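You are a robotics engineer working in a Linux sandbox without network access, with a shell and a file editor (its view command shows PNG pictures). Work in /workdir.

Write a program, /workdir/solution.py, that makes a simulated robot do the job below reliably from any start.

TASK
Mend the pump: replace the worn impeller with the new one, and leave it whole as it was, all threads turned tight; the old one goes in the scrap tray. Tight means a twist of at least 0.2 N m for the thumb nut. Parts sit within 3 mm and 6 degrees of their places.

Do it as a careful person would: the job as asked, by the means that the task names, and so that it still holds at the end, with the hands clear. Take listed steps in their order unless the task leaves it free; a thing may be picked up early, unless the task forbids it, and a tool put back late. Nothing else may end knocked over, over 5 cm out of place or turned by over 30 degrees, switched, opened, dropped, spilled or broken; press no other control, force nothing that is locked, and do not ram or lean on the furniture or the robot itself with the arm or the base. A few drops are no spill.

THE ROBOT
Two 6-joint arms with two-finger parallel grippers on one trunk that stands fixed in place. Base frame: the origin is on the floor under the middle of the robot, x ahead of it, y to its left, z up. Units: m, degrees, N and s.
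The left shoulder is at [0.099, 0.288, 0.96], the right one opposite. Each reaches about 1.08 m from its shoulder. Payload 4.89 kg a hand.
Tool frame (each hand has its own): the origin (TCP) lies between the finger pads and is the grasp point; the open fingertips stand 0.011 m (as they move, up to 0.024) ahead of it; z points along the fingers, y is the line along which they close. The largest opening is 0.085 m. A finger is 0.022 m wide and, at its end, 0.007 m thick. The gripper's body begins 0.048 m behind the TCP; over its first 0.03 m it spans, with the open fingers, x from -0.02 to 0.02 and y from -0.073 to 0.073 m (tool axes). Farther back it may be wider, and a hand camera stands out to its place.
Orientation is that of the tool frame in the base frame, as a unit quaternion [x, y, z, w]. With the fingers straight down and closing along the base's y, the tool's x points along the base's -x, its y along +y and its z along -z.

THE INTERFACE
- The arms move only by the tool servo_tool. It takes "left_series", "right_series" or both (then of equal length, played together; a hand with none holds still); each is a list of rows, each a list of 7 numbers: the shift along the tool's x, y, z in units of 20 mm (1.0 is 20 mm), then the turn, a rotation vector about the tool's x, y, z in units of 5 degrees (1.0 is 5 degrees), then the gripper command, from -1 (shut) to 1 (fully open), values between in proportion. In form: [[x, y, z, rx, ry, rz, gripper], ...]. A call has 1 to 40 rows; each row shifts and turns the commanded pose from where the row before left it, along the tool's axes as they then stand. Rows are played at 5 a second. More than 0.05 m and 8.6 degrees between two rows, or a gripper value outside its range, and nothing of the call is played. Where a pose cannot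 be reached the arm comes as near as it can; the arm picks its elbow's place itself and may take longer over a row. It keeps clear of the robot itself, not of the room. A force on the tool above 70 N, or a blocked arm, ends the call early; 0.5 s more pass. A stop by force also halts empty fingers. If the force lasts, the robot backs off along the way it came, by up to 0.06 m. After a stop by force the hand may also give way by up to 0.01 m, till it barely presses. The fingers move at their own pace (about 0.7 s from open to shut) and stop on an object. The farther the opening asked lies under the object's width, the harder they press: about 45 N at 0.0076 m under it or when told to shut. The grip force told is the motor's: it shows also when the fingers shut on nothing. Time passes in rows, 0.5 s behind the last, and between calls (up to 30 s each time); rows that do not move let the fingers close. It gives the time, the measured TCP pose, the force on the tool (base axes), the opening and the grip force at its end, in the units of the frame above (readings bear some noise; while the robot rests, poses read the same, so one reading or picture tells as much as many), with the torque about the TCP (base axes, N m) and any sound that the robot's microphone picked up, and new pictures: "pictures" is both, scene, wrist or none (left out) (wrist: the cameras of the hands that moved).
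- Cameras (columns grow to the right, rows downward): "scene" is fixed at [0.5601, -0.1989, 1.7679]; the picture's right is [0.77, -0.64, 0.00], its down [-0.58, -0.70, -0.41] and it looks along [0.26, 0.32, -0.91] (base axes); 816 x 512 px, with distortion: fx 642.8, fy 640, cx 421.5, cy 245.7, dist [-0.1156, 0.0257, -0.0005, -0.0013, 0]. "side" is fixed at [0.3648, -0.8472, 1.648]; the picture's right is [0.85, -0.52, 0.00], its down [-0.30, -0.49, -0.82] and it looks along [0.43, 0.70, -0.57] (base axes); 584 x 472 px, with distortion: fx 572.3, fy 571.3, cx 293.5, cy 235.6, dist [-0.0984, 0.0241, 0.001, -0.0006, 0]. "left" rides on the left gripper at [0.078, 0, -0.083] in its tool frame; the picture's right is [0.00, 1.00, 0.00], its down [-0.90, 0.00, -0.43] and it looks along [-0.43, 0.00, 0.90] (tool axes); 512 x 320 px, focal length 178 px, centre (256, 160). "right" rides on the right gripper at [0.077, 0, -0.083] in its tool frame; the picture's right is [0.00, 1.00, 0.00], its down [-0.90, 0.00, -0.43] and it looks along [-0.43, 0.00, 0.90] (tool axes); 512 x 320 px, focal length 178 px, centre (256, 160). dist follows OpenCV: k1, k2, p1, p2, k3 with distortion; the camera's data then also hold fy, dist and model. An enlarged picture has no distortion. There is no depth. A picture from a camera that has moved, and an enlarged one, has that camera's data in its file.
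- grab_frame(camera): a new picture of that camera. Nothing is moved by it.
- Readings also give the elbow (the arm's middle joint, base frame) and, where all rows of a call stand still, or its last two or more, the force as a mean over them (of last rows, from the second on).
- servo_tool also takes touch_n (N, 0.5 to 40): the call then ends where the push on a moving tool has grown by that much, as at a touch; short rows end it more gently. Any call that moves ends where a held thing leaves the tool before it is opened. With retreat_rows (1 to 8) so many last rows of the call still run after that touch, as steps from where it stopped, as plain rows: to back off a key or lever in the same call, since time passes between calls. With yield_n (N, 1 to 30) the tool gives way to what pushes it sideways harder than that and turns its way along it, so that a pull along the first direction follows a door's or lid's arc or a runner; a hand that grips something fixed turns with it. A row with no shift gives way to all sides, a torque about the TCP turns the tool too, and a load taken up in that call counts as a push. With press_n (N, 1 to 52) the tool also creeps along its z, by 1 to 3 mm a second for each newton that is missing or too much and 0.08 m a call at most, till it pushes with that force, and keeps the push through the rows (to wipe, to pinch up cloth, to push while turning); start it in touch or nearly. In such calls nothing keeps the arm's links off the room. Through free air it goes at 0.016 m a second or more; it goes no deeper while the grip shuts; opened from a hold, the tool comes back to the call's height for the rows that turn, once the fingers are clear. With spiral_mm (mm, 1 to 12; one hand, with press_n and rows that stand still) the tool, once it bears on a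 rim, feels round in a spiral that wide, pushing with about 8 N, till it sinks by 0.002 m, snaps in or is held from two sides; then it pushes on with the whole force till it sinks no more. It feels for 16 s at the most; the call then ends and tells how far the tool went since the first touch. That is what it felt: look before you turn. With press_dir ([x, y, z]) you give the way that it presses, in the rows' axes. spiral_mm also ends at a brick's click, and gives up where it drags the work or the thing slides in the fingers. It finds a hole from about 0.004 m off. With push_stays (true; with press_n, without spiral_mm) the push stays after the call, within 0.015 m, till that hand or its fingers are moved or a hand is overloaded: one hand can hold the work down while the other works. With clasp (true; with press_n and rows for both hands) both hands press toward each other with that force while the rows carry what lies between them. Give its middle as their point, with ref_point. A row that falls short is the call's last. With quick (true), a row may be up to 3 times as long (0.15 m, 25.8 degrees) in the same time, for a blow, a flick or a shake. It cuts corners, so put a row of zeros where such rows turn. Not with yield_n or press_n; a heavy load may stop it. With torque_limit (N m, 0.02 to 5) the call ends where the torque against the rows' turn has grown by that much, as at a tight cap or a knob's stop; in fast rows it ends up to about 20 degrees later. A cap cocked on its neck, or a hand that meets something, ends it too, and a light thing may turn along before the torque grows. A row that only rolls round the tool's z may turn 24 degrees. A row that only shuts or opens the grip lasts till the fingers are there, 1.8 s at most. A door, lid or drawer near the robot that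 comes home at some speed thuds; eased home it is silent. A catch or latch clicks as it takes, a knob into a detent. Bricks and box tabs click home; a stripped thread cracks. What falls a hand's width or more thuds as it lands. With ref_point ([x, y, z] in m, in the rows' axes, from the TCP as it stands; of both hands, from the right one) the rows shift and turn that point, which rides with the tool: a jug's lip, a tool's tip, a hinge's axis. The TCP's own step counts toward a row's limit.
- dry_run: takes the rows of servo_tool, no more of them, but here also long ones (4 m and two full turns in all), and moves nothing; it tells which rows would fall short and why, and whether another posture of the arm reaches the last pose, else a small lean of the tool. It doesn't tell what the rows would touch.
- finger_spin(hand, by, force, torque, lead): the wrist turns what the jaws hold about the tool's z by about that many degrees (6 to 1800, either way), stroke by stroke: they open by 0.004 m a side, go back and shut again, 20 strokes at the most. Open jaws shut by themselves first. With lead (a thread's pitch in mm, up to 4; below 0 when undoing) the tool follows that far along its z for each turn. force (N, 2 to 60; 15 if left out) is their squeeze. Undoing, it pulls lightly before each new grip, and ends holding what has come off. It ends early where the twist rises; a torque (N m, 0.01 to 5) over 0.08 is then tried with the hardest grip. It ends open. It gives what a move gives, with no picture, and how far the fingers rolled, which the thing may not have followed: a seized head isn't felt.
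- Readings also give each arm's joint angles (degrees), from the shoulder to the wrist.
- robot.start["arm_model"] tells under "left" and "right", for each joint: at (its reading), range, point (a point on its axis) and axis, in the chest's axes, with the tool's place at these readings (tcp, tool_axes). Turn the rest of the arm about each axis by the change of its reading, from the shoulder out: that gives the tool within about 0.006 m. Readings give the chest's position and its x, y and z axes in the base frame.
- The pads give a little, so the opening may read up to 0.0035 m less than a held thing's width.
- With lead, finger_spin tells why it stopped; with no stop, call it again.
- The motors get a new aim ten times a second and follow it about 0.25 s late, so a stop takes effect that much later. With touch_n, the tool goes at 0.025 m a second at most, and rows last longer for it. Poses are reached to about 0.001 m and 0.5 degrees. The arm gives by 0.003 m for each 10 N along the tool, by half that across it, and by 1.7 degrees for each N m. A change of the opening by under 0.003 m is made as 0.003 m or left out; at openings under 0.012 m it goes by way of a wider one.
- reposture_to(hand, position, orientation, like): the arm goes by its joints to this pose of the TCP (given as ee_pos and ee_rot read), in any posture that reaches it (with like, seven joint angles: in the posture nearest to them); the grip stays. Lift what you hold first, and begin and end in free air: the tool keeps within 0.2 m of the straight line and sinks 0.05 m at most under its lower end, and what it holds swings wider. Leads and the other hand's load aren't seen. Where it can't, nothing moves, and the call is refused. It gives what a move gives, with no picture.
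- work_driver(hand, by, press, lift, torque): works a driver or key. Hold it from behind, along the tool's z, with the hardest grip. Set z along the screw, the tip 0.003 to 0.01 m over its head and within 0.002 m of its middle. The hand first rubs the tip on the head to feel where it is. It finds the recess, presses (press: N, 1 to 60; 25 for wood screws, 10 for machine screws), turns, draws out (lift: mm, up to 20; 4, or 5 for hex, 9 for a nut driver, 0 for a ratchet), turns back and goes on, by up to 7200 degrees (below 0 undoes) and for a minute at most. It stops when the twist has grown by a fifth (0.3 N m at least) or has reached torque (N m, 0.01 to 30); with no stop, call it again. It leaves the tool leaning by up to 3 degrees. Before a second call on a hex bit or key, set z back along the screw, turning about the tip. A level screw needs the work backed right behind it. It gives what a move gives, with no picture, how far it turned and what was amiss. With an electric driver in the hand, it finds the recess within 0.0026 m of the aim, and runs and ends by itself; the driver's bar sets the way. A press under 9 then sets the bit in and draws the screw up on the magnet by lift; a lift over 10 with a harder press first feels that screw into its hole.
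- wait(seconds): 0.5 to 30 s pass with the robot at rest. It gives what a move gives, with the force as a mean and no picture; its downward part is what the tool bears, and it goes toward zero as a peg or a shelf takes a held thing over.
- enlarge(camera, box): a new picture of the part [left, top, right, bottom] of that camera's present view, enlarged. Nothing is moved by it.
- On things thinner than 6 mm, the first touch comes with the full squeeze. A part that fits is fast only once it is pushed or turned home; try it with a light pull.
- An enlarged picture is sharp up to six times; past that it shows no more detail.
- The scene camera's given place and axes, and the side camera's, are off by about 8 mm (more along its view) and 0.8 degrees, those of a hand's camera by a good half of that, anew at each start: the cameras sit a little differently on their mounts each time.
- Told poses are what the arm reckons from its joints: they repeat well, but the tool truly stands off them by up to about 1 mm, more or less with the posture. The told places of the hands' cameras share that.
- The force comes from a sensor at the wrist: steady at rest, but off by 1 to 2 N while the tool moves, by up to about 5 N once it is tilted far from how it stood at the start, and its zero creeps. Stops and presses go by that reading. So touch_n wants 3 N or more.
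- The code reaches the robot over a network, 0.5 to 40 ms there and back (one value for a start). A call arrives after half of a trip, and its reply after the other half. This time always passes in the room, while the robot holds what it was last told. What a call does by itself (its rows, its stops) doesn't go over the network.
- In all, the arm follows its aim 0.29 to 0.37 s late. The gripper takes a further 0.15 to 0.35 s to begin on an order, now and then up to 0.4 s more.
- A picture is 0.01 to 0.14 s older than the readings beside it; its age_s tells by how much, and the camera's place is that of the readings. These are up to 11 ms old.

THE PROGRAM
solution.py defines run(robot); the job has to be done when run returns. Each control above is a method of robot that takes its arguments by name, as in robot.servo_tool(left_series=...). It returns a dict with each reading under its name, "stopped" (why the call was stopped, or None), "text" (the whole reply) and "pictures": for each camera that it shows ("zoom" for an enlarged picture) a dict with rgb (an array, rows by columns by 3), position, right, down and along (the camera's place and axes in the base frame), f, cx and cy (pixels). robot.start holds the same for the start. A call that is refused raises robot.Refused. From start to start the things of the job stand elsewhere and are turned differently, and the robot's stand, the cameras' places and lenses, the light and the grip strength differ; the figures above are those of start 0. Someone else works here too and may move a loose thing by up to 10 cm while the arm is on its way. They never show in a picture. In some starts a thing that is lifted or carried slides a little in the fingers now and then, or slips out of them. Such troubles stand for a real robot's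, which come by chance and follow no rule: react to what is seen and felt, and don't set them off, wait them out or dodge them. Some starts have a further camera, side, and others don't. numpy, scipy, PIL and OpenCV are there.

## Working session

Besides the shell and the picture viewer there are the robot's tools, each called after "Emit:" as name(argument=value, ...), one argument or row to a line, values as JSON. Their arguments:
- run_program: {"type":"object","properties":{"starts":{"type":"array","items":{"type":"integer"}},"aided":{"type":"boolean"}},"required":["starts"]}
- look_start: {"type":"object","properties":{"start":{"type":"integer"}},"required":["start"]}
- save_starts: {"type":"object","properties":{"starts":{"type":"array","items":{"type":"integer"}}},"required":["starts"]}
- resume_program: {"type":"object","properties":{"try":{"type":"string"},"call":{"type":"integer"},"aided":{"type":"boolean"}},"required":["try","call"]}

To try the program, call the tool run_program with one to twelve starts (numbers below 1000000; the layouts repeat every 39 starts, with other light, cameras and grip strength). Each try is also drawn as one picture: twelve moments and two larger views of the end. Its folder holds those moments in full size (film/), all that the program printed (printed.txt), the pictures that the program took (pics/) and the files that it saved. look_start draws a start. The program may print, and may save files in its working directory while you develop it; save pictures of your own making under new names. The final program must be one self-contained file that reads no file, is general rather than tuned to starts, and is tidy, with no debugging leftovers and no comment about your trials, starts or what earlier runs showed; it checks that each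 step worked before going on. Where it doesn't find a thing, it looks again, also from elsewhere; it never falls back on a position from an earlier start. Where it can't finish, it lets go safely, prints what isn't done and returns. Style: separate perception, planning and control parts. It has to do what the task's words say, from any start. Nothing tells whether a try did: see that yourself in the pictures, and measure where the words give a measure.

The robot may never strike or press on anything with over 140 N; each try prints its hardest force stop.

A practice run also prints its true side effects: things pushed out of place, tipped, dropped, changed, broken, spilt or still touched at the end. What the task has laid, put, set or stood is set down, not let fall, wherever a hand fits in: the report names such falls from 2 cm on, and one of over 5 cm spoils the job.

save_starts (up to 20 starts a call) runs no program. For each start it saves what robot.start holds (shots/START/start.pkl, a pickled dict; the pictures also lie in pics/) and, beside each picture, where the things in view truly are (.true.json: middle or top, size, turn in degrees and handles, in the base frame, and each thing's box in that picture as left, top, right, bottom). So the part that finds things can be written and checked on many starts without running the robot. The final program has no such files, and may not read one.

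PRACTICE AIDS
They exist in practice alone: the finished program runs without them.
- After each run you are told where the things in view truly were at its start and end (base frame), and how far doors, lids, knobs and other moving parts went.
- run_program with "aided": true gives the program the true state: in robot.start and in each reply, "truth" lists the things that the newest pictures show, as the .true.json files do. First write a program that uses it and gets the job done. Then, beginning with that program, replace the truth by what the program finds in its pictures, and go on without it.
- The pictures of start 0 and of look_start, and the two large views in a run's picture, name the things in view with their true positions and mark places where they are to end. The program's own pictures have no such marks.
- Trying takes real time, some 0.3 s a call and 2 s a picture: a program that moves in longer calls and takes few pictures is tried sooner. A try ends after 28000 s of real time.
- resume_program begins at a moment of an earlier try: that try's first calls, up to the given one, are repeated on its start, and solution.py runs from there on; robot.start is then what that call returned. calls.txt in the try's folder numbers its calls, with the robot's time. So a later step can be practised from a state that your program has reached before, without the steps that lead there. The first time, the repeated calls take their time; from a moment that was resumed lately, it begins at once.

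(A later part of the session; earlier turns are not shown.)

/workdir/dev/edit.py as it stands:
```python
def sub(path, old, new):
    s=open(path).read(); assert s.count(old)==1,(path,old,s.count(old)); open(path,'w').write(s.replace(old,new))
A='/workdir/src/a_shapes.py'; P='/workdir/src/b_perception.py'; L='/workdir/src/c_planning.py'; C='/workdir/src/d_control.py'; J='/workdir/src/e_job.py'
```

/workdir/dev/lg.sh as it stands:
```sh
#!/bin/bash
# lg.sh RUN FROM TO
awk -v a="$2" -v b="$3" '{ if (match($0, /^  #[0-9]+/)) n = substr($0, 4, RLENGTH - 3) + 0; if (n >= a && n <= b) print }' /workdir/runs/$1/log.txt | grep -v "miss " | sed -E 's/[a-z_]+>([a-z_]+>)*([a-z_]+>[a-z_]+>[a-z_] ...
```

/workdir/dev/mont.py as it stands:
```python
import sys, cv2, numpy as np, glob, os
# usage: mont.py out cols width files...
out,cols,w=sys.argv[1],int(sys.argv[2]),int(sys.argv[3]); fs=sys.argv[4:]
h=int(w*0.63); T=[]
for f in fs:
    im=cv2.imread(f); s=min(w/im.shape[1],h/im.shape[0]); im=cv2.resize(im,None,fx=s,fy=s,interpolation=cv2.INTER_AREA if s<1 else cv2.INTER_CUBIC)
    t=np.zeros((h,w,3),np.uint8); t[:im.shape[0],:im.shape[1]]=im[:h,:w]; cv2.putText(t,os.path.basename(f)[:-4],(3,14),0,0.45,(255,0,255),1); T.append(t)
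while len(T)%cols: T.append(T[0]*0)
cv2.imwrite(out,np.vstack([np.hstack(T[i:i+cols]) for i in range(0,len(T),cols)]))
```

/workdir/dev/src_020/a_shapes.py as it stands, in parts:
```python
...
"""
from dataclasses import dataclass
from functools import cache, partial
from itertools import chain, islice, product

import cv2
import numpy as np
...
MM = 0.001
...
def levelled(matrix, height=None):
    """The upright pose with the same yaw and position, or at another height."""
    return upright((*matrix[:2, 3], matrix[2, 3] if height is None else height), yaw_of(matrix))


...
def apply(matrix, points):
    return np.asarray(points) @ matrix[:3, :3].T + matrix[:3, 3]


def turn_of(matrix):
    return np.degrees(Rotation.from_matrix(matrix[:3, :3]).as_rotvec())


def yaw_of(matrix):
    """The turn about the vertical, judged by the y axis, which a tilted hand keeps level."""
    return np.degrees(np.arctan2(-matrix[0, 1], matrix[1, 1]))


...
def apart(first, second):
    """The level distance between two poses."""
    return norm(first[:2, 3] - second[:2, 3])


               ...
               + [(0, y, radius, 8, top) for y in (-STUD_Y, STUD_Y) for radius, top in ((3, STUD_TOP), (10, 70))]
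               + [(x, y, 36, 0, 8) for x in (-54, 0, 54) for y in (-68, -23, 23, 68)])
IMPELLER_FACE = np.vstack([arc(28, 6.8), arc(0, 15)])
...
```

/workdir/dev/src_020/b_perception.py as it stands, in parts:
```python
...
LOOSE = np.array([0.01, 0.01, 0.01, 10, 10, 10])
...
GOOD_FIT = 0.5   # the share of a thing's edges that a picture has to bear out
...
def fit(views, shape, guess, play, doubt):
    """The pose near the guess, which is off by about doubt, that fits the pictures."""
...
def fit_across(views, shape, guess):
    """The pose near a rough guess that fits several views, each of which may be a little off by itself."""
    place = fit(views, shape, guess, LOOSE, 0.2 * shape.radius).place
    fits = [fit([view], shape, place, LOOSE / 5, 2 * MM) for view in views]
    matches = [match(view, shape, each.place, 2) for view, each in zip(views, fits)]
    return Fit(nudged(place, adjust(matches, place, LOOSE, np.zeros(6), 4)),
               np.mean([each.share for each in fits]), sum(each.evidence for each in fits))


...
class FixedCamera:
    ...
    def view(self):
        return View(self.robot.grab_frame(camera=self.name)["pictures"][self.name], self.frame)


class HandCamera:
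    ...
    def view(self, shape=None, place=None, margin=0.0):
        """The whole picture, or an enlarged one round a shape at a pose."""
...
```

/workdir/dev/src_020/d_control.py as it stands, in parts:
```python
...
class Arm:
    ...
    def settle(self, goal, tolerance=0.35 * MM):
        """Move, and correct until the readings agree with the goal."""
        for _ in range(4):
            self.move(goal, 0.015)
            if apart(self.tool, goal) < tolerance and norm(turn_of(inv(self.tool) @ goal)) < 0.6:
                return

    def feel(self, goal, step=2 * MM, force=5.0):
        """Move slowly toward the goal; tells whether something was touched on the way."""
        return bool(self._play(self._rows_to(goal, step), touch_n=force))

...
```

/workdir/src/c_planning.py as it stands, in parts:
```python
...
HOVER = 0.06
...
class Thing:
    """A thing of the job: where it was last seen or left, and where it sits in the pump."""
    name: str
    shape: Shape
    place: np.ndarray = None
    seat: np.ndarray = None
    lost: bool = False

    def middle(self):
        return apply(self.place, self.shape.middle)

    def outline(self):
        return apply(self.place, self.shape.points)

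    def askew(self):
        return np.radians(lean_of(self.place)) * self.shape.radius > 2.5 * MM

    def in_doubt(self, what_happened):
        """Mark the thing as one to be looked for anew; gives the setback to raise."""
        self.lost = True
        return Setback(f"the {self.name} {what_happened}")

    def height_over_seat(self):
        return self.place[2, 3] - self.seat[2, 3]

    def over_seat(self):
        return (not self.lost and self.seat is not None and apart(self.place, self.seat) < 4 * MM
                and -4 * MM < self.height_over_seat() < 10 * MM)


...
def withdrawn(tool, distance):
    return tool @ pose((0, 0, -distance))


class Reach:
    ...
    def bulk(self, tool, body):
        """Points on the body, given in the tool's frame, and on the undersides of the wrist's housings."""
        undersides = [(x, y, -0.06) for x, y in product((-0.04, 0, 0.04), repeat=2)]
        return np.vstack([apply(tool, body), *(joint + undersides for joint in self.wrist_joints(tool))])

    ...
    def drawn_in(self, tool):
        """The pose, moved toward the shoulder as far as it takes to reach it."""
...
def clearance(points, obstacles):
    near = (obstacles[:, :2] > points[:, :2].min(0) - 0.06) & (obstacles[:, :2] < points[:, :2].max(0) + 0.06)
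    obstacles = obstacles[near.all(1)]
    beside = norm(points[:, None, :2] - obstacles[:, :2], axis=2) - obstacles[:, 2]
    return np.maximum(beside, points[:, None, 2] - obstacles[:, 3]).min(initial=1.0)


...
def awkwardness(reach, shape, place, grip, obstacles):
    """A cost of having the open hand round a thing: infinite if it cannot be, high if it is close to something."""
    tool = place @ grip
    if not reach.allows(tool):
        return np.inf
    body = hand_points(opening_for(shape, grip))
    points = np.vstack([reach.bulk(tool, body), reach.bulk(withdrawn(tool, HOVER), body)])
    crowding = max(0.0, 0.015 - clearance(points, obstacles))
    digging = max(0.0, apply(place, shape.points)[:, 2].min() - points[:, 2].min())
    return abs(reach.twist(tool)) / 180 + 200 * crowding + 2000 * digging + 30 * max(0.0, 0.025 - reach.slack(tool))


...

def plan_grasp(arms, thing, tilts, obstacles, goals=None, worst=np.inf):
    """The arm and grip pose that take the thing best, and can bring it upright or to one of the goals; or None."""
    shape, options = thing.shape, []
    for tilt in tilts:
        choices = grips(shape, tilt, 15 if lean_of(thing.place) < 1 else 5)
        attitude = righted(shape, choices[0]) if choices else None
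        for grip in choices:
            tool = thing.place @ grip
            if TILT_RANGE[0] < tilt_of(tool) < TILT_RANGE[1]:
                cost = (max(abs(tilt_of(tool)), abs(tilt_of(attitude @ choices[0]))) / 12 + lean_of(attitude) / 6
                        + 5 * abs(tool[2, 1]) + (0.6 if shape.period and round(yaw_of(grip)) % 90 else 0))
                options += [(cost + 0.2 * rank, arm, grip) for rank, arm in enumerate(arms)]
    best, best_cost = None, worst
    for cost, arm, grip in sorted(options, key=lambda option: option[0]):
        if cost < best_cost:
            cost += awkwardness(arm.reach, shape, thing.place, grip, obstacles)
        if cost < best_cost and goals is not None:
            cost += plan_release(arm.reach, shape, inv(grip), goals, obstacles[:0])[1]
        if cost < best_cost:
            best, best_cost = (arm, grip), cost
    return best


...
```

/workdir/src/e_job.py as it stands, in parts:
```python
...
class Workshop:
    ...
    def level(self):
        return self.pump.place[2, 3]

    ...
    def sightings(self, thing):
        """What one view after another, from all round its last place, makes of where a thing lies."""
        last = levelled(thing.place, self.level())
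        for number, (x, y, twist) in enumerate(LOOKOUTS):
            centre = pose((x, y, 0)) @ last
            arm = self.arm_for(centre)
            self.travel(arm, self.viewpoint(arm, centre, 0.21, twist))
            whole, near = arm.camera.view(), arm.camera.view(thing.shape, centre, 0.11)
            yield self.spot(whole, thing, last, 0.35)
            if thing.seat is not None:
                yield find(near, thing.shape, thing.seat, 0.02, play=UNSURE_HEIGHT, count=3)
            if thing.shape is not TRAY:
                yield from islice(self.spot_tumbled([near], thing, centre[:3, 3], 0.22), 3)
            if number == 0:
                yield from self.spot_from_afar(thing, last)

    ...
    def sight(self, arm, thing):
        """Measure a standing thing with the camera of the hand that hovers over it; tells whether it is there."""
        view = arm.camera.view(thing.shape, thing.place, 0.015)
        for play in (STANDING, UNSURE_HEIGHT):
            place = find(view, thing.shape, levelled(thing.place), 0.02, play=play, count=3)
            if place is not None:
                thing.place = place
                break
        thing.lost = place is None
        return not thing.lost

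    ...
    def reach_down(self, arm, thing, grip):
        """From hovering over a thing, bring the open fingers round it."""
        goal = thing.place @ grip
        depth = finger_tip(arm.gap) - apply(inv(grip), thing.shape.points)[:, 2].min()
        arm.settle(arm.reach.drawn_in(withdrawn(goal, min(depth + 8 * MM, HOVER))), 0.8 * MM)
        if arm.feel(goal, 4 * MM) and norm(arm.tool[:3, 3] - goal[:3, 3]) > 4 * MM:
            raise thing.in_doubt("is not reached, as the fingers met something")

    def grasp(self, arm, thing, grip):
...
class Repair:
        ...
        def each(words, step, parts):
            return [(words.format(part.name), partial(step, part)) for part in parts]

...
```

Emit:
run_program(
  starts=[42,45,46,47,48,50],
  aided=true,
)

```text
start 42: the program ran to its end; ended at 1566 s after 539 calls; force stops 0; side effects: pump cover on the floor; picture: runs/020_start42/film.png
truly, at the start (base frame, m): new impeller middle [0.83, 0.022, 0.739], turned -2.0 degrees; pump cover middle [0.829, 0.26, 0.821], turned -90.0 degrees; thumb nut middle [0.835, 0.32, 0.809], turned -90.0 degrees; thumb nut middle [0.835, 0.2, 0.809], turned -90.0 degrees; scrap tray top [0.855, -0.18, 0.729], turned -90.0 degrees
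truly, at the end (base frame, m): new impeller middle [0.835, 0.259, 0.791], turned -90.0 degrees; inlet plate middle [0.836, 0.259, 0.799], turned 85.0 degrees; thumb nut middle [0.816, 0.42, 0.733], turned -53.0 degrees; thumb nut middle [0.805, 0.1, 0.733], turned -24.0 degrees; worn impeller middle [0.856, -0.18, 0.743], turned 180.0 degrees; scrap tray top [0.855, -0.18, 0.729], turned -90.0 degrees
[120] Setback: the second nut was let go for the test.
[122] Looking for the second nut.
[148] Setback: the second nut slipped out of the fingers.
[150] Looking for the second nut.
[231] Setback: the worn impeller was let go for the test.
[233] Looking for the worn impeller.
[272] Setback: the new impeller was let go for the test.
[274] Looking for the new impeller.
[312] Setback: the inlet plate is not seen between the fingers.
[314] Looking for the inlet plate.
[335] Setback: the inlet plate was let go for the test.
[337] Looking for the inlet plate.
[380] Setback: the cover was let go for the test.
[382] Looking for the cover.
[403] Setback: the cover is not to be found.
[405] Looking for the cover.
[426] Setback: the cover is not to be found.
[428] Looking for the cover.
[449] Setback: the cover is not to be found.
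[450] Looking for the cover.
[471] Setback: the cover is not to be found.
[472] Looking for the cover.
[493] Setback: the cover is not to be found.
[494] Looking for the cover.
[515] Setback: the cover is not to be found.
[516] Looking for the cover.
[537] Setback: the cover is not to be found.
[537] Giving up, as there were too many setbacks. Not done: fit the cover; make sure of the inlet plate; start the first nut; screw down the second nut; scr
[539] sim 1566.0 real 2616 calls 539

start 45: the program ran to its end; ended at 1210 s after 576 calls; force stops 0; side effects: none; picture: runs/020_start45/film.png
truly, at the start (base frame, m): new impeller middle [0.833, -0.07, 0.739], turned 75.0 degrees; pump cover middle [0.829, 0.11, 0.821], turned -90.0 degrees; thumb nut middle [0.835, 0.17, 0.809], turned -90.0 degrees; thumb nut middle [0.835, 0.05, 0.809], turned -90.0 degrees; scrap tray top [0.734, -0.229, 0.729], turned -105.0 degrees; scrap tray middle [0.734, -0.229, 0.737], turned -105.0 degrees
truly, at the end (base frame, m): pump cover middle [0.829, 0.11, 0.821], turned -90.0 degrees; thumb nut middle [1.159, 0.436, 0.738], turned 117.0 degrees; thumb nut middle [0.805, 0.34, 0.733], turned 17.0 degrees; worn impeller middle [0.734, -0.229, 0.743], turned -120.0 degrees; scrap tray top [0.734, -0.229, 0.729], turned -105.0 degrees
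[121] Setback: the second nut was let go for the test.
[123] Looking for the second nut.
[163] Setback: the cover was let go for the test.
[165] Looking for the cover.
[173] The cover lies tilted by 5 degrees.
[203] Setback: the inlet plate was let go for the test.
[205] Looking for the inlet plate.
[245] Setback: the worn impeller was let go for the test.
[247] Looking for the worn impeller.
[257] The worn impeller lies tilted by 179 degrees.
[275] Looking for the worn impeller.
[316] Setback: the new impeller was let go for the test.
[318] Looking for the new impeller.
[403] Setback: the first nut was let go for the test.
[405] Looking for the first nut.
[477] Setback: the first nut is not to be found.
[478] Looking for the first nut.
[487] The first nut lies tilted by 114 degrees.
[495] Setback: the first nut is not seen between the fingers.
[497] Looking for the first nut.
[530] The first nut lies tilted by 112 degrees.
[537] Setback: the left hand ran into something.
[539] The first nut lies tilted by 112 degrees.
[546] Setback: the left hand ran into something.
[548] The first nut lies tilted by 112 degrees.
[555] Setback: the left hand ran into something.
[557] The first nut lies tilted by 112 degrees.
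[563] Setback: the left hand ran into something.
[565] The first nut lies tilted by 112 degrees.
[572] Setback: the left hand ran into something.
[572] Giving up, as there were too many setbacks. Not done: start the first nut; screw down the second nut; screw down the first nut; tighten both nuts.
[576] sim 1209.9 real 1894 calls 576

start 46: the program ran to its end; ended at 1477 s after 727 calls; force stops 0; side effects: none; picture: runs/020_start46/film.png
truly, at the start (base frame, m): new impeller middle [0.676, -0.071, 0.739], turned 173.0 degrees; pump cover middle [0.829, 0.16, 0.821], turned -90.0 degrees; thumb nut middle [0.835, 0.22, 0.809], turned -90.0 degrees; thumb nut middle [0.835, 0.1, 0.809], turned -90.0 degrees; scrap tray top [0.855, -0.28, 0.729], turned -90.0 degrees; scrap tray middle [0.855, -0.28, 0.737], turned -90.0 degrees
truly, at the end (base frame, m): new impeller middle [0.835, 0.16, 0.791], turned 0.0 degrees; inlet plate middle [0.835, 0.16, 0.799], turned -90.0 degrees; pump cover middle [0.829, 0.159, 0.821], turned -90.0 degrees; thumb nut middle [0.835, 0.22, 0.81], turned 13.0 degrees; thumb nut middle [0.835, 0.1, 0.809], turned 164.0 degrees; worn impeller middle [0.853, -0.281, 0.743], turned -90.0 degrees; scrap tray top [0.855, -0.28, 0.729], turned -90.0 degrees
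[71] Setback: the first nut was let go for the test.
[73] Looking for the first nut.
[90] The first nut lies tilted by 111 degrees.
[101] Setback: the first nut is not reached, as the fingers met something.
[103] Looking for the first nut.
[143] The first nut lies tilted by 90 degrees.
[244] Setback: the inlet plate was let go for the test.
[246] Looking for the inlet plate.
[308] Setback: the worn impeller was let go for the test.
[310] Looking for the worn impeller.
[352] Setback: the new impeller was let go for the test.
[354] Looking for the new impeller.
[364] The new impeller lies tilted by 128 degrees.
[382] Looking for the new impeller.
[446] Setback: the cover was let go for the test.
[448] Looking for the cover.
[466] The cover lies tilted by 138 degrees.
[484] Looking for the cover.
[566] Setback: the second nut was let go for the test.
[568] Looking for the second nut.
[578] The second nut lies tilted by 179 degrees.
[596] Looking for the second nut.
[605] The second nut lies tilted by 90 degrees.
[727] sim 1476.6 real 2400 calls 727

start 47: the program ran to its end; ended at 1389 s after 700 calls; force stops 0; side effects: none; picture: runs/020_start47/film.png
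truly, at the start (base frame, m): new impeller middle [0.897, 0.068, 0.739], turned -133.0 degrees; inlet plate middle [0.885, 0.21, 0.799], turned -90.0 degrees; pump cover middle [0.879, 0.21, 0.821], turned -90.0 degrees; thumb nut middle [0.885, 0.27, 0.809], turned -90.0 degrees; thumb nut middle [0.885, 0.15, 0.809], turned -90.0 degrees; scrap tray top [0.905, -0.23, 0.729], turned -90.0 degrees
truly, at the end (base frame, m): inlet plate middle [0.885, 0.21, 0.799], turned -91.0 degrees; pump cover middle [0.879, 0.209, 0.821], turned -90.0 degrees; thumb nut middle [0.885, 0.27, 0.81], turned -36.0 degrees; thumb nut middle [0.885, 0.15, 0.809], turned -103.0 degrees; worn impeller middle [0.905, -0.23, 0.743], turned -90.0 degrees; scrap tray top [0.905, -0.23, 0.729], turned -90.0 degrees
[120] Setback: the second nut was let go for the test.
[122] Looking for the second nut.
[136] The second nut lies tilted by 43 degrees.
[183] Setback: the inlet plate was let go for the test.
[185] Looking for the inlet plate.
[227] Setback: the worn impeller was let go for the test.
[229] Looking for the worn impeller.
[245] The worn impeller lies tilted by 128 degrees.
[266] Looking for the worn impeller.
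[308] Setback: the new impeller was let go for the test.
[310] Looking for the new impeller.
[374] Setback: the cover was let go for the test.
[376] Looking for the cover.
[385] The cover lies tilted by 4 degrees.
[432] Setback: the first nut was let go for the test.
[434] Looking for the first nut.
[445] The first nut lies tilted by 180 degrees.
[463] Looking for the first nut.
[501] The first nut lies tilted by 90 degrees.
[507] Setback: the first nut is not reached, as the fingers met something.
[509] Looking for the first nut.
[542] The first nut lies tilted by 90 degrees.
[558] Looking for the first nut.
[700] sim 1389.2 real 2135 calls 700

start 48: the program ran to its end; ended at 380 s after 207 calls; force stops 0; side effects: none; picture: runs/020_start48/film.png
truly, at the start (base frame, m): new impeller middle [0.897, 0.02, 0.739], turned -52.0 degrees; inlet plate middle [0.885, 0.26, 0.799], turned -90.0 degrees; pump cover middle [0.879, 0.26, 0.821], turned -90.0 degrees; thumb nut middle [0.885, 0.32, 0.809], turned -90.0 degrees; thumb nut middle [0.885, 0.2, 0.809], turned -90.0 degrees; scrap tray top [0.905, -0.18, 0.729], turned -90.0 degrees
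truly, at the end (base frame, m): new impeller middle [0.897, 0.02, 0.739], turned -52.0 degrees; inlet plate middle [0.885, 0.26, 0.799], turned -90.0 degrees; pump cover middle [0.879, 0.261, 0.821], turned -90.0 degrees; thumb nut middle [0.866, 0.42, 0.733], turned -44.0 degrees; thumb nut middle [0.874, 0.146, 0.733], turned 102.0 degrees; scrap tray top [0.905, -0.18, 0.729], turned -90.0 degrees
[73] Setback: the first nut slipped out of the fingers.
[75] Looking for the first nut.
[129] Setback: the second nut was let go for the test.
[131] Looking for the second nut.
[149] Setback: the left hand ran into something.
[158] Setback: the left hand ran into something.
[167] Setback: the left hand ran into something.
[176] Setback: the left hand ran into something.
[185] Setback: the left hand ran into something.
[194] Setback: the left hand ran into something.
[203] Setback: the left hand ran into something.
[203] Giving up, as there were too many setbacks. Not done: take off the second nut; take off the cover; take off the inlet plate; put the worn impeller in 
[207] sim 379.9 real 625 calls 207

start 50: the program ran to its end; ended at 1430 s after 749 calls; force stops 0; side effects: none; picture: runs/020_start50/film.png
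truly, at the start (base frame, m): new impeller middle [0.791, -0.089, 0.739], turned 57.0 degrees; pump cover middle [0.879, 0.11, 0.821], turned -90.0 degrees; thumb nut middle [0.885, 0.17, 0.809], turned -90.0 degrees; thumb nut middle [0.885, 0.05, 0.809], turned -90.0 degrees; scrap tray top [0.905, -0.33, 0.729], turned -90.0 degrees
truly, at the end (base frame, m): pump cover middle [0.879, 0.109, 0.821], turned -90.0 degrees; thumb nut middle [0.885, 0.17, 0.81], turned -128.0 degrees; thumb nut middle [0.885, 0.05, 0.809], turned 174.0 degrees; worn impeller middle [0.904, -0.332, 0.743], turned -81.0 degrees; scrap tray top [0.905, -0.33, 0.729], turned -90.0 degrees
[188] Setback: the worn impeller is not seen between the fingers.
[190] Looking for the worn impeller.
[214] Setback: the worn impeller was let go for the test.
[216] Looking for the worn impeller.
[257] Setback: the new impeller was let go for the test.
[259] Looking for the new impeller.
[304] Setback: the inlet plate was let go for the test.
[306] Looking for the inlet plate.
[350] Setback: the cover was let go for the test.
[352] Looking for the cover.
[361] The cover lies tilted by 14 degrees.
[412] Setback: the first nut was let go for the test.
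[414] Looking for the first nut.
[425] The first nut lies tilted by 179 degrees.
[442] Looking for the first nut.
[456] The first nut lies tilted by 91 degrees.
[472] Looking for the first nut.
[485] The first nut lies tilted by 43 degrees.
[549] Setback: the second nut was let go for the test.
[551] Looking for the second nut.
[560] The second nut lies tilted by 179 degrees.
[578] Looking for the second nut.
[608] The second nut lies tilted by 80 degrees.
[624] Looking for the second nut.
[642] Setback: the second nut slipped out of the fingers.
[644] Looking for the second nut.
[749] sim 1430.0 real 2297 calls 749
```

```bash
cd /workdir; dev/lg.sh 020_start48 130 160 220 | grep -v "find NUT\|grab_frame" | head -50; python3 dev/mont.py dev/m.png 2 600 $(ls runs/020_start48/film/* | sed -n '9p;11p')
```

```text
  #130 t276 l 1r  p[874.4 145.6 819.6] yaw162.1 lean180.0 j7 172 gap55.3 F[0.6 0.4 1.8] Tz0.030 recover>set_fingers
  #131 t278 l 4r  p[874.5 146.1 849.8] yaw162.1 lean180.0 j7 172 gap55.3 F[0.4 0.2 0.8] Tz0.010 recover>back_off>move
Looking for the second nut.
  #132 t279 l 2r  p[874.7 145.8 853.9] yaw162.1 lean180.0 j7 172 gap55.3 F[0.5 0.7 0.9] Tz0.000 sightings>travel>move
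  #133 t284 l 23r  p[874.4 146.5 935.3] yaw-9.4 lean179.7 j7 0 gap55.3 F[ 0.2 -0.4  0.2] Tz0.000 sightings>travel>move
      truth pump cover [0.878, 0.259, 0.821] yaw -90.0 tilt 0 foot [0.796, 0.846]
      truth thumb nut [0.874, 0.146, 0.733] yaw 102.0 tilt 0 foot [0.725, 0.742]
  #135 enlarge {'camera': 'left', 'box': [140, 61, 370, 205]} seek>sightings>view
  #136 t286 l 1r  p[874.4 146.5 935.5] yaw-9.4 lean179.7 j7 0 gap85.2 F[ 0.2 -0.3  0.1] Tz0.000 seek>inspect>set_fingers
  #137 t288 l 7r  p[874.6 146.4 844.5] yaw30.5 lean179.8 j7 40 gap85.2 F[ 0.9 -0.1  1. ] Tz0.010 inspect>travel>move
  #138 t289 l 2r  p[874.8 146.3 830.2] yaw30.5 lean179.8 j7 40 gap85.2 F[0.4 0.3 1.5] Tz0.020 inspect>travel>move
  #139 enlarge {'camera': 'left', 'box': [202, 127, 306, 192]} seek>inspect>view
  #140 t290 l 2r  p[874.6 146.3 843.9] yaw30.5 lean179.8 j7 40 gap85.2 F[1.5 0.5 0.6] Tz-0.010 inspect>travel>move
  #141 t293 l 12r  p[874.4 146.2 844.1] yaw-49.5 lean179.9 j7 -40 gap85.2 F[ 0.5 -0.3  0.7] Tz0.000 inspect>travel>move
  #142 t294 l 2r  p[874.3 146.2 829.9] yaw-49.5 lean179.9 j7 -40 gap85.2 F[1.  0.2 1.1] Tz0.020 inspect>travel>move
  #143 enlarge {'camera': 'left', 'box': [203, 128, 307, 193]} seek>inspect>view
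    tumbled NUT 2 places -> (([874.3, 145.4, 733.1]), 'lean', 0, [0.01, -0.0, 1.0]) share [0.86, 0.92] (3.7s)
  #144 t300 l 1r  p[874.4 146.1 829.9] yaw-49.5 lean179.9 j7 -40 gap42.4 F[0.8 0.3 1.1] Tz0.010 approach>hover>set_fingers
  #145 t301 l 2r  p[874.3 146.1 841. ] yaw-49.5 lean179.9 j7 -40 gap42.4 F[0.5 0.6 0.8] Tz-0.010 hover>travel>move
  #146 t302 l 6r  p[874.6 145.6 841.1] yaw-14.9 lean179.9 j7 -5 gap42.4 F[ 0.1 -0.1  0.9] Tz0.000 hover>travel>move
  #147 t304 l 2r  p[874.2 145.3 814.4] yaw-15.1 lean179.7 j7 -5 gap42.4 F[ 0.7 -0.1  1. ] Tz0.020 hover>travel>move
  #148 enlarge {'camera': 'left', 'box': [211, 139, 298, 194]} approach>sight>view
  #149 t305 l 4r  p[874.7 145.1 778.5] yaw-14.6 lean178.8 j7 -5 gap42.4 F[-4.9 -1.  12.1] Tz0.230 reach_down>settle>move
Setback: the left hand ran into something.
  #150 t306 l 1r  p[873.7 141.9 777.1] yaw-14.5 lean178.6 j7 -4 gap50.4 F[-2.4 -7.7  0.3] Tz0.110 recover>set_fingers
  #151 t308 l 4r  p[873.4 141.4 806.8] yaw-14.6 lean178.4 j7 -4 gap51.6 F[ 0.9 -0.1  0.5] Tz0.010 recover>back_off>move
  #152 t310 l 1r  p[873.5 141.4 806.8] yaw-14.6 lean178.4 j7 -4 gap42.4 F[ 0.7 -0.1  0.3] Tz0.000 approach>hover>set_fingers
  #153 t311 l 2r  p[873.7 141.7 841. ] yaw-14.6 lean178.4 j7 -4 gap42.4 F[ 0.   0.1 -0.1] Tz-0.010 hover>travel>move
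  #154 t312 l 2r  p[874.8 145.2 841.3] yaw-15.1 lean179.7 j7 -5 gap42.4 F[ 0.8 -0.8  0.6] Tz0.000 hover>travel>move
  #155 t313 l 2r  p[874.1 145.6 813.9] yaw-15.1 lean179.8 j7 -5 gap42.4 F[0.3 0.  0.9] Tz0.010 hover>travel>move
  #156 enlarge {'camera': 'left', 'box': [211, 140, 299, 195]} approach>sight>view
  #157 t314 l 4r  p[874.6 144.5 777.9] yaw-14.9 lean179.2 j7 -5 gap42.4 F[-1.9 -3.1  9.7] Tz0.090 reach_down>settle>move
  #158 t316 l 2r  p[874.7 144.5 777.7] yaw-14.8 lean179.1 j7 -5 gap42.4 F[-1.3 -5.9 18.8] Tz0.080 reach_down>settle>move
Setback: the left hand ran into something.
  #159 t318 l 1r  p[873.3 142.4 776.9] yaw-14.8 lean178.2 j7 -4 gap50.4 F[-1.4 -5.3  0.5] Tz0.050 recover>set_fingers
  #160 t319 l 4r  p[872.6 142.9 802.2] yaw-14.9 lean178.8 j7 -5 gap51.6 F[-0.1  0.1 -0.1] Tz-0.010 recover>back_off>move
```

```bash
cd /workdir; dev/lg.sh 020_start45 528 548 230 | grep -v "find NUT\|grab_frame" | head -40; ls runs/020_start45/film
```

```text
  #528 enlarge {'camera': 'left', 'box': [212, 115, 299, 169]} seek>inspect>view
  #529 t1131 l 25r  p[829.4  66.9 873.6] yaw-165.4 lean179.9 j7 -150 gap85.3 F[-0.3 -0.1 -0.3] Tz0.020 inspect>travel>move
  #530 enlarge {'camera': 'left', 'box': [212, 115, 298, 169]} seek>inspect>view
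    tumbled NUT 11 places -> (([839.6,  59.8, 745.3]), 'lean', 112, [-0.93, 0.0, -0.37]) share [0.79, 0.18] (4.8s)
The first nut lies tilted by 112 degrees.
  #531 t1139 l 1r  p[829.4  66.9 873.6] yaw-165.4 lean179.9 j7 -150 gap42.0 F[-0.3  0.  -0.2] Tz0.020 retrieve>hover>set_fingers
  #532 t1140 l 2r  p[829.4  67.1 887.5] yaw-165.4 lean179.9 j7 -150 gap42.0 F[-0.4  0.3 -1.1] Tz0.000 hover>travel>move
  #533 t1146 l 28r  p[777.   60.3 886.4] yaw0.2 lean136.0 j7 16 gap42.0 F[ 0.   1.7 -1. ] Tz-0.140 hover>travel>move
  #534 t1148 l 4r  p[777.5  59.3 798.8] yaw0.2 lean136.0 j7 16 gap42.0 F[-0.4  1.4 -0.2] Tz-0.090 hover>travel>move
  #535 enlarge {'camera': 'left', 'box': [213, 138, 298, 192]} reach_for_nut>retrieve>view
    retrieve NUT [ 0.3  0.3  0.5 -0.   0.   0. ] share 0.18
  #536 t1149 l 4r  p[799.8  59.  776.3] yaw0.4 lean135.9 j7 16 gap44.3 F[-9.4 -2.3  4.5] Tz0.210 reach_down>settle>move
  #537 t1150 l 2r  p[799.9  58.9 776.3] yaw0.5 lean135.9 j7 16 gap44.3 F[-12.1  -1.3   6.4] Tz0.250 reach_down>settle>move
Setback: the left hand ran into something.
  #538 t1153 l 1r  p[799.1  56.3 776.3] yaw0.4 lean135.8 j7 16 gap55.2 F[-1.9 -3.8 -1.2] Tz-0.110 recover>set_fingers
  #539 t1154 l 4r  p[778.9  56.6 797.1] yaw-0.0 lean135.9 j7 16 gap53.6 F[-0.4  1.6 -1.3] Tz-0.110 recover>back_off>move
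The first nut lies tilted by 112 degrees.
  #540 t1156 l 1r  p[778.9  56.6 797.2] yaw0.1 lean136.1 j7 16 gap42.8 F[ 0.2  1.4 -1.2] Tz-0.120 retrieve>hover>set_fingers
  #541 t1158 l 4r  p[780.1  56.8 881.4] yaw0.1 lean136.1 j7 16 gap42.8 F[-0.4  1.9 -0.9] Tz-0.140 hover>travel>move
  #542 t1159 l 2r  p[777.9  60.6 881.3] yaw0.0 lean136.0 j7 16 gap42.8 F[-0.4  1.1 -0.9] Tz-0.080 hover>travel>move
  #543 t1160 l 4r  p[777.8  60.3 798.9] yaw0.1 lean136.4 j7 16 gap42.8 F[-0.3  1.2 -0.3] Tz-0.060 hover>travel>move
  #544 enlarge {'camera': 'left', 'box': [212, 139, 298, 192]} reach_for_nut>retrieve>view
    retrieve NUT [ 0.   0.1  0.4 -0.   0.1  0. ] share 0.20
  #545 t1162 l 4r  p[799.6  58.7 776.3] yaw0.3 lean136.3 j7 16 gap44.7 F[-7.7 -1.8  5.3] Tz0.140 reach_down>settle>move
  #546 t1163 l 2r  p[799.8  58.6 776.1] yaw0.3 lean136.2 j7 16 gap45.1 F[-12.   -1.3   6.9] Tz0.270 reach_down>settle>move
Setback: the left hand ran into something.
  #547 t1165 l 1r  p[799.3  56.5 775.6] yaw0.5 lean135.9 j7 16 gap56.1 F[-1.9 -3.6 -0.5] Tz-0.080 recover>set_fingers
  #548 t1167 l 4r  p[779.1  56.4 795.7] yaw0.0 lean136.1 j7 16 gap54.4 F[-1.3  0.1 -1.7] Tz-0.050 recover>back_off>move
The first nut lies tilted by 112 degrees.
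00_0s.png
01_31s.png
02_81s.png
03_134s.png
04_190s.png
05_272s.png
06_393s.png
07_563s.png
08_733s.png
09_901s.png
10_1080s.png
11_1210s.png
```

```bash
cd /workdir; grep -h -A1 "tumbled.*share \[[0-9.]*, " runs/0{17,18,19,20}_*/log.txt | grep "tumbled.*lean" | sed -E 's/np.float64//g; s/array//g' | awk '{n=split($0,a,"share \\["); split(a[2],b,/[],]/); m=(b[1]<b[2]+0)?b[1]:b[2]+0; print m, $2, $0}' | sort -n | head -24 | cut -c1-150; echo; grep -h "    retrieve " runs/0{17,18,19,20}_*/log.txt | awk '{print $NF, $2}' | sort -n | tr '\n' ';'
```

```text
0.17 NUT     tumbled NUT 9 places -> (([882. , 176.8, 815.2]), 'lean', 114, [0.01, -0.91, -0.41]) share [0.17, 0.94] (5.1s)
0.18 NUT     tumbled NUT 11 places -> (([839.6,  59.8, 745.3]), 'lean', 112, [-0.93, 0.0, -0.37]) share [0.79, 0.18] (4.8s)
0.21 NUT     tumbled NUT 3 places -> (([733.1, 307.7, 739.2]), 'lean', 2, [0.02, 0.01, 1.0]) share [0.77, 0.21] (2.8s)
0.4 NUT     tumbled NUT 10 places -> (([869.6, 114.6, 790.8]), 'lean', 111, [0.0, -0.93, -0.36]) share [0.4, 0.56] (5.4s)
0.46 PLATE     tumbled PLATE 1 places -> (([695.1,  75.5, 735. ]), 'lean', 176, [-0.07, 0.03, -1.0]) share [0.46, 0.57] (6.2s)
0.46 PLATE     tumbled PLATE 6 places -> (([835.2, 215.1, 783.2]), 'lean', 150, [-0.01, -0.49, -0.87]) share [0.58, 0.46] (5.5s)
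0.48 PLATE     tumbled PLATE 6 places -> (([835.1, 215.2, 783.3]), 'lean', 150, [-0.01, -0.5, -0.87]) share [0.57, 0.48] (6.5s)
0.49 NUT     tumbled NUT 1 places -> (([906. , 265.2, 740.3]), 'lean', 80, [-0.01, -0.99, 0.17]) share [0.49, 0.59] (3.4s)
0.5 PLATE     tumbled PLATE 6 places -> (([835.3, 215.3, 783. ]), 'lean', 150, [-0.01, -0.49, -0.87]) share [0.54, 0.5] (5.4s)
0.51 PLATE     tumbled PLATE 1 places -> (([896.2, 297.9, 735.8]), 'lean', 178, [-0.02, -0.02, -1.0]) share [0.51, 0.62] (5.6s)
0.51 PLATE     tumbled PLATE 6 places -> (([834. , 216.2, 783.3]), 'lean', 151, [0.03, -0.48, -0.88]) share [0.52, 0.51] (5.4s)
0.51 PLATE     tumbled PLATE 6 places -> (([835.6, 215.3, 782.6]), 'lean', 151, [-0.0, -0.49, -0.87]) share [0.58, 0.51] (4.7s)
0.52 PLATE     tumbled PLATE 1 places -> (([694.7,  75.8, 734. ]), 'lean', 175, [-0.06, 0.08, -1.0]) share [0.52, 0.55] (5.2s)
0.59 COVER     tumbled COVER 2 places -> (([702.9, 382.6, 755.8]), 'lean', 138, [0.0, -0.67, -0.74]) share [0.7, 0.59] (12.9s)
0.61 PLATE     tumbled PLATE 1 places -> (([705.3, 115.5, 736.4]), 'lean', 179, [0.01, 0.0, -1.0]) share [0.61, 0.61] (5.4s)
0.61 WORN_IMPELLER     tumbled WORN_IMPELLER 1 places -> (([726.9, 127. , 740.9]), 'lean', 128, [0.28, -0.74, -0.61]) share [0.61, 0.71] (4.6s)
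0.63 NEW_IMPELLER     tumbled NEW_IMPELLER 1 places -> (([751.8, -67.8, 741. ]), 'lean', 129, [0.3, 0.72, -0.63]) share [0.78, 0.63] (4.6s)
0.63 PLATE     tumbled PLATE 1 places -> (([ 718.2, -140.7,  737. ]), 'lean', 179, [0.0, 0.01, -1.0]) share [0.79, 0.63] (5.1s)
0.63 PLATE     tumbled PLATE 1 places -> (([ 731. , -137.1,  737.1]), 'lean', 179, [0.0, 0.01, -1.0]) share [0.73, 0.63] (5.0s)
0.63 PLATE     tumbled PLATE 1 places -> (([691.1, 192.8, 737. ]), 'lean', 179, [0.01, 0.01, -1.0]) share [0.67, 0.63] (7.7s)
0.64 NEW_IMPELLER     tumbled NEW_IMPELLER 1 places -> (([752. , -68. , 741.2]), 'lean', 129, [0.3, 0.72, -0.62]) share [0.79, 0.64] (4.3s)
0.64 NEW_IMPELLER     tumbled NEW_IMPELLER 4 places -> (([868.9, 217.4, 791.3]), 'lean', 175, [-0.04, 0.08, -1.0]) share [0.77, 0.64] (6.2s)
0.64 PLATE     tumbled PLATE 1 places -> (([ 720.7, -137.2,  737. ]), 'lean', 179, [0.0, 0.01, -1.0]) share [0.8, 0.64] (4.4s)
0.65 PLATE     tumbled PLATE 1 places -> (([760.1, -63.2, 736.8]), 'lean', 180, [0.01, 0.0, -1.0]) share [0.65, 0.73] (4.7s)

0.11 NUT;0.14 NUT;0.18 NUT;0.20 NUT;0.23 NUT;0.27 NUT;0.29 NUT;0.43 PLATE;0.46 PLATE;0.48 PLATE;0.48 PLATE;0.49 PLATE;0.51 PLATE;0.59 PLATE;0.59 PLATE;0.60 PLATE;0.61 NEW_IMPELLER;0.61 PLATE;0.63 PLATE;0.63 PLATE;0.65 WORN_IMPELLER;0.67 NUT;0.67 PLATE;0.68 COVER;0.68 PLATE;0.69 PLATE;0.70 NEW_IMPELLER;0.72 WORN_IMPELLER;0.74 NEW_IMPELLER;0.74 NUT;0.74 NUT;0.76 NUT;0.77 PLATE;0.78 NEW_IMPELLER;0.79 COVER;0.79 COVER;0.79 NUT;0.80 COVER;0.80 NUT;0.80 NUT;0.81 NUT;0.82 NUT;0.82 NUT;0.83 NUT;0.84 NEW_IMPELLER;0.84 WORN_IMPELLER;0.88 NUT;0.88 NUT;0.88 NUT;0.89 COVER;0.91 NUT;0.91 NUT;0.94 NUT;0.99 NUT;1.00 NUT;
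```

```bash
cd /workdir; dev/lg.sh 020_start47 560 700 200 | grep -E "truth thumb nut \[0.885|tighten_stroke|tighten>tighten|Done|insert>feel|wriggle" | sed -E "s/lean[0-9.]+ //; s/gap[0-9.]+ //; s/foot.*//" | cut -c1-190
```

```text
      truth thumb nut [0.885, 0.269, 0.836] yaw -91.0 tilt 1 
  #581 t1143 l 9r {'touch_n': 5.0} p[885.  269.8 835.4] yaw-0.5 j7 1 F[-0.5  0.6 -0.7] Tz-0.010 run_down>insert>feel STOP row 9 (left hand): touch; the commanded pose now lies on the
  #585 t1152 l 15r {'torque_limit': 0.15} p[886.1 270.4 836.1] yaw-168.7 j7 -168 F[-4.1 -0.4  3.1] Tz0.020 run_down>tighten_stroke
  #589 t1162 l 15r {'torque_limit': 0.15} p[886.  270.3 834.3] yaw-169.1 j7 -168 F[-0.6 -0.9  3.3] Tz0.040 run_down>tighten_stroke
  #593 t1172 l 15r {'torque_limit': 0.15} p[886.1 270.4 833.3] yaw-168.9 j7 -168 F[ 1.3 -2.1  3.9] Tz0.020 run_down>tighten_stroke
  #597 t1183 l 15r {'torque_limit': 0.15} p[885.6 270.1 832.2] yaw-169.0 j7 -168 F[ 1.5 -0.5  3.8] Tz0.040 run_down>tighten_stroke
  #601 t1194 l 15r {'torque_limit': 0.15} p[885.6 270.4 831.2] yaw-169.1 j7 -168 F[0.3 0.1 4.5] Tz0.030 run_down>tighten_stroke
Done: start the first nut.
      truth thumb nut [0.885, 0.27, 0.811] yaw 29.0 tilt 0 
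      truth thumb nut [0.885, 0.15, 0.837] yaw 44.0 tilt 1 
  #618 t1224 l 9r {'touch_n': 5.0} p[885.2 149.8 836.2] yaw-15.1 j7 -6 F[0.4 0.  0.3] Tz0.010 run_down>insert>feel STOP row 9 (left hand): touch; the commanded pose now lies on the r
  #622 t1233 l 15r {'torque_limit': 0.15} p[885.3 149.9 835.7] yaw-177.3 j7 -168 F[-0.4  0.   4.7] Tz0.030 screw_down>run_down>tighten_stroke
  #626 t1243 l 15r {'torque_limit': 0.15} p[885.5 150.1 834.3] yaw-177.5 j7 -168 F[0.7 0.  5. ] Tz0.020 screw_down>run_down>tighten_stroke
  #630 t1254 l 15r {'torque_limit': 0.15} p[885.6 150.1 833. ] yaw-177.4 j7 -168 F[ 1.6 -0.9  2.7] Tz0.030 screw_down>run_down>tighten_stroke
  #634 t1264 l 15r {'torque_limit': 0.15} p[885.  149.9 832.1] yaw-177.5 j7 -168 F[-0.1  0.7  4.7] Tz0.030 screw_down>run_down>tighten_stroke
  #638 t1275 l 15r {'torque_limit': 0.15} p[885.3 150.1 831.5] yaw-177.3 j7 -168 F[ 0.3 -0.6  4.4] Tz0.030 screw_down>run_down>tighten_stroke
  #642 t1286 l 15r {'torque_limit': 0.15} p[885.3 150.  829.9] yaw-177.4 j7 -168 F[0.4 0.7 4.4] Tz0.030 screw_down>run_down>tighten_stroke
  #646 t1296 l 15r {'torque_limit': 0.15} p[885.3 150.  829.3] yaw-133.5 j7 -124 F[0.6 1.3 1.6] Tz-0.140 screw_down>run_down>tighten_stroke STOP row 14 (left hand): torque
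      truth thumb nut [0.885, 0.15, 0.809] yaw -104.0 tilt 0 
Done: screw down the second nut.
  #660 t1321 l 15r {'torque_limit': 0.15} p[885.2 270.2 831.6] yaw-136.0 j7 -135 F[1.5 0.3 0.9] Tz-0.090 screw_down>run_down>tighten_stroke STOP row 15 (left hand): torque
      truth thumb nut [0.885, 0.27, 0.81] yaw 86.0 tilt 0 
      truth thumb nut [0.885, 0.15, 0.809] yaw -103.0 tilt 0 
Done: screw down the first nut.
  #674 t1350 l 38r {'torque_limit': 0.32} p[886.  269.8 830. ] yaw-35.9 j7 -35 F[-0.5  0.3  0.2] Tz-0.240 tighten_nuts>tighten>tighten STOP row 30 (left hand): torque
  #678 t1356 l 38r {'torque_limit': 0.32} p[885.5 270.5 830. ] yaw82.8 j7 84 F[-0.2 -0.1 -0.6] Tz-0.250 tighten_nuts>tighten>tighten STOP row 4 (left hand): torque
      truth thumb nut [0.885, 0.27, 0.81] yaw -36.0 tilt 0 
  #692 t1375 l 38r {'torque_limit': 0.32} p[885.4 150.3 830.1] yaw76.1 j7 85 F[0.3 0.  0.3] Tz-0.250 tighten_nuts>tighten>tighten STOP row 3 (left hand): torque
Done: tighten both nuts.
```

```bash
cd /workdir; dev/lg.sh 020_start47 458 508 200 | grep -v "find NUT\|grab_frame\|enlarge\|travel>move" | cut -c1-180 | head -30; echo; dev/lg.sh 020_start46 73 143 200 | grep -E "truth thumb|tumbled|also|retrieve NUT|STOP|Setback|lies" | cut -c1-180; grep -l "733.1, 307.7" runs/0*/log.txt
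```

```text
      truth thumb nut [0.865, 0.37, 0.793] yaw -179.0 tilt 77 foot [0.778, 0.808]
    held NUT at [-2.5  0.  14.9] change [-1.4  0.1  0.1  0.   0.  -0.4] share 0.81 (2.0s)
  #460 t899 l 2r  p[865.4 390.1 801.7] yaw90.1 lean120.0 j7 51 gap26.4 F[0.4 1.5 1.6] Tz0.030 put_aside>set_down>move
  #461 t903 l 18r {'touch_n': 5.0} p[865.8 389.7 746.6] yaw90.2 lean119.7 j7 51 gap26.4 F[0.6 1.2 2.7] Tz0.020 put_aside>set_down>feel STOP row 17 (left hand): touch; the commanded
  #462 t904 l 1r  p[865.8 389.7 746.6] yaw90.2 lean119.7 j7 51 gap42.0 F[0.4 1.1 1.5] Tz0.020 set_down>release>set_fingers
  #463 t906 l 5r  p[865.4 440.8 776.7] yaw90.2 lean119.7 j7 47 gap42.0 F[-0.1  0.5  1.7] Tz0.080 set_down>back_off>move
Looking for the first nut.
      truth thumb nut [0.866, 0.367, 0.739] yaw -179.0 tilt 90 foot [0.725, 0.752]
    also [([910.0, 245.0, 742.0], 31)]
    tumbled NUT 219 places -> (([852.1, 451.1, 751. ]), 'lean', 42, [-0.05, -0.66, 0.75]) share [0.64] (11.3s)
  #468 t925 l 1r  p[864.9 378.6 934.5] yaw6.7 lean179.9 j7 0 gap85.2 F[-0.1  0.4 -0.6] Tz0.020 seek>inspect>set_fingers
    tumbled NUT 4 places -> None share [0, 0] (3.6s)
    tumbled NUT 10 places -> None share [0, 0] (4.9s)
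    tumbled NUT 1 places -> None share [0, 0] (3.7s)
    tumbled NUT 1 places -> None share [0, 0] (2.5s)
    tumbled NUT 1 places -> (([866.5, 367.4, 739. ]), 'lean', 90, [0.02, -1.0, -0.01]) share [0.79, 0.7] (3.2s)
The first nut lies tilted by 90 degrees.
  #502 t994 l 1r  p[865.3 370.3 788.3] yaw-34.3 lean179.8 j7 -40 gap42.0 F[ 0.3  0.6 -0.4] Tz0.020 retrieve>hover>set_fingers
    retrieve NUT [ 0.2 -0.2 -0.5  0.6  0.   0.3] share 0.76
  #506 t1000 l 4r  p[867.2 341.3 777.3] yaw-88.9 lean156.1 j7 -86 gap42.0 F[ 0.2 -0.6 -1.3] Tz0.030 reach_down>settle>move
  #507 t1002 l 7r {'touch_n': 5.0} p[867.9 348.8 760.5] yaw-88.9 lean156.3 j7 -86 gap42.0 F[ 1.4 -1.5  0.3] Tz0.060 grasp>reach_down>feel STOP row 7 (left hand): touch; the command
Setback: the first nut is not reached, as the fingers met something.
  #508 t1004 l 1r  p[867.  348.3 760.9] yaw-88.6 lean156.0 j7 -86 gap51.2 F[ 0.7 -0.7 -0.5] Tz0.060 recover>set_fingers

      truth thumb nut [0.76, 0.322, 0.739] yaw -51.0 tilt 90 foot [0.722, 0.755]
    tumbled NUT 207 places -> (([867.7, 196.3, 734.1]), 'lean', 168, [0.14, -0.17, -0.98]) share [0.56] (12.7s)
    tumbled NUT 8 places -> None share [0, 0] (5.5s)
    also [([844.0, 101.0, 795.0], 116)]
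    tumbled NUT 10 places -> (([869.6, 114.6, 790.8]), 'lean', 111, [0.0, -0.93, -0.36]) share [0.4, 0.56] (5.4s)
The first nut lies tilted by 111 degrees.
    retrieve NUT [-0.5  0.1 -0.6  0.5  0.  -0.1] share 0.14
  #101 t228 r 7r {'touch_n': 5.0} p[870.7  83.2 810.4] yaw90.0 lean136.3 j7 -71 gap43.7 F[ 4.6 -3.  -1. ] Tz-0.050 grasp>reach_down>feel STOP row 5 (right hand): touch; the command
Setback: the first nut is not reached, as the fingers met something.
      truth thumb nut [0.835, 0.1, 0.81] yaw -55.0 tilt 0 foot [0.801, 0.818]
    tumbled NUT 221 places -> (([836.9,  97.7, 823.7]), 'lean', 43, [-0.53, 0.42, 0.74]) share [0.71] (14.0s)
    tumbled NUT 10 places -> None share [0, 0] (5.8s)
    tumbled NUT 10 places -> None share [0, 0] (6.2s)
    tumbled NUT 2 places -> None share [0, 0] (3.9s)
    tumbled NUT 15 places -> None share [0, 0] (6.0s)
    also [([824.0, 188.0, 736.0], 14)]
    tumbled NUT 214 places -> (([761. , 320.5, 738.1]), 'lean', 90, [-0.77, -0.64, -0.0]) share [0.58] (14.8s)
    tumbled NUT 1 places -> (([761. , 320.8, 738.7]), 'lean', 90, [-0.77, -0.64, -0.0]) share [0.87, 0.77] (4.0s)
The first nut lies tilted by 90 degrees.
runs/017_start41/log.txt
```

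```bash
cd /workdir/dev; cat > e19.py <<'EOF'
from edit import *
sub(A,'''from itertools import chain, islice, product
''','''from itertools import chain, islice, product
from statistics import harmonic_mean
''')
sub(A,'from dataclasses import dataclass\n','from dataclasses import dataclass, field\n')
sub(A,'''[(x, y, 36, 0, 8) for x in (-54, 0, 54) for y in (-68, -23, 23, 68)])''',
      '''[(x, y, 24, 0, 8) for x in np.linspace(-58, 58, 5) for y in np.linspace(-73, 73, 6)])''')
sub(P,'''               np.mean([each.share for each in fits]), sum(each.evidence for each in fits))''',
      '''               harmonic_mean([each.share for each in fits]), sum(each.evidence for each in fits))''')
sub(L,'''    lost: bool = False

''','''    lost: bool = False
    blocked: list = field(default_factory=list)   # tool poses that the hand tried in vain to get to

''')
sub(L,'''    points = np.vstack([reach.bulk(tool, body), reach.bulk(withdrawn(tool, HOVER), body)])
    crowding = max(0.0, 0.015 - clearance(points, obstacles))
    digging = max(0.0, apply(place, shape.points)[:, 2].min() - points[:, 2].min())
''','''    pads = apply(tool, body[body[:, 2] > -0.01])
    rest = np.vstack([reach.bulk(tool, body[body[:, 2] <= -0.01]), reach.bulk(withdrawn(tool, HOVER), body)])
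    crowding = sum(max(0.0, 0.015 - clearance(points, obstacles)) for points in (pads, rest))
    digging = max(0.0, apply(place, shape.points)[:, 2].min() - min(pads[:, 2].min(), rest[:, 2].min()))
''')
sub(L,'''                        + 5 * abs(tool[2, 1]) + (0.6 if shape.period and round(yaw_of(grip)) % 90 else 0))
''','''                        + 5 * abs(tool[2, 1]) + (0.6 if shape.period and round(yaw_of(grip)) % 90 else 0)
                        + sum(3 for failed in thing.blocked if alike(failed, tool)))
''')
sub(L,'''def plan_grasp(''','''def alike(first, second):
    return apart(first, second) < 0.03 and norm(turn_of(inv(first) @ second)) < 35


def plan_grasp(''')
sub(J,'''        last = levelled(thing.place, self.level())
        for number''','''        last = levelled(thing.place, self.level())
        if thing.askew():
            yield thing.place
        for number''')
sub(J,'''            view = arm.camera.view(thing.shape, thing.place, 0.015)
            thing.place = fit([view], thing.shape, thing.place, LOOSE / 5, 3 * MM).place
''','''            seen = fit([arm.camera.view(thing.shape, thing.place, 0.015)], thing.shape, thing.place, LOOSE / 5, 3 * MM)
            if seen.share < 0.7 * GOOD_FIT:
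                thing.blocked.append(thing.place @ grip)
                raise thing.in_doubt("is not seen ahead of the fingers")
            thing.place = seen.place
''')
sub(J,'''        arm.settle(arm.reach.drawn_in(withdrawn(goal, min(depth + 8 * MM, HOVER))), 0.8 * MM)
        if arm.feel(goal, 4 * MM) and norm(arm.tool[:3, 3] - goal[:3, 3]) > 4 * MM:
            raise thing.in_doubt("is not reached, as the fingers met something")
''','''        thing.blocked.append(goal)   # until the hand has got there
        arm.settle(arm.reach.drawn_in(withdrawn(goal, min(depth + 8 * MM, HOVER))), 0.8 * MM)
        if arm.feel(goal, 4 * MM) and norm(arm.tool[:3, 3] - goal[:3, 3]) > 4 * MM:
            raise thing.in_doubt("is not reached, as the fingers met something")
        thing.blocked.pop()
''')
EOF
python3 e19.py; grep -n "\bfield\b" ../src/*.py | head -20
```

```text
../src/a_shapes.py:6:from dataclasses import dataclass, field
../src/b_perception.py:99:    field = np.dstack([(along_y ** 2 - along_x ** 2).sum(2), -2 * (along_x * along_y).sum(2)])
../src/b_perception.py:100:    return (field * (valid / (energy + 0.06 ** 2))[..., None]).astype(np.float32)
../src/b_perception.py:121:        for z, field in fields.items():
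../src/b_perception.py:124:            score = score + cv2.matchTemplate(field, kernel, cv2.TM_CCORR)
../src/b_perception.py:168:    field = edge_field(*view.from_above(xs, ys, level, cell))
../src/b_perception.py:169:    field = cv2.GaussianBlur(field, (0, 0), 0.7) - cv2.GaussianBlur(field, (0, 0), 3)   # shading is no edge
../src/b_perception.py:170:    windows = sliding_window_view(field, (2 * pad + 1, 2 * pad + 1, 2)).reshape((2 * span + 1) ** 2, -1)
../src/c_planning.py:22:    blocked: list = field(default_factory=list)   # tool poses that the hand tried in vain to get to
```

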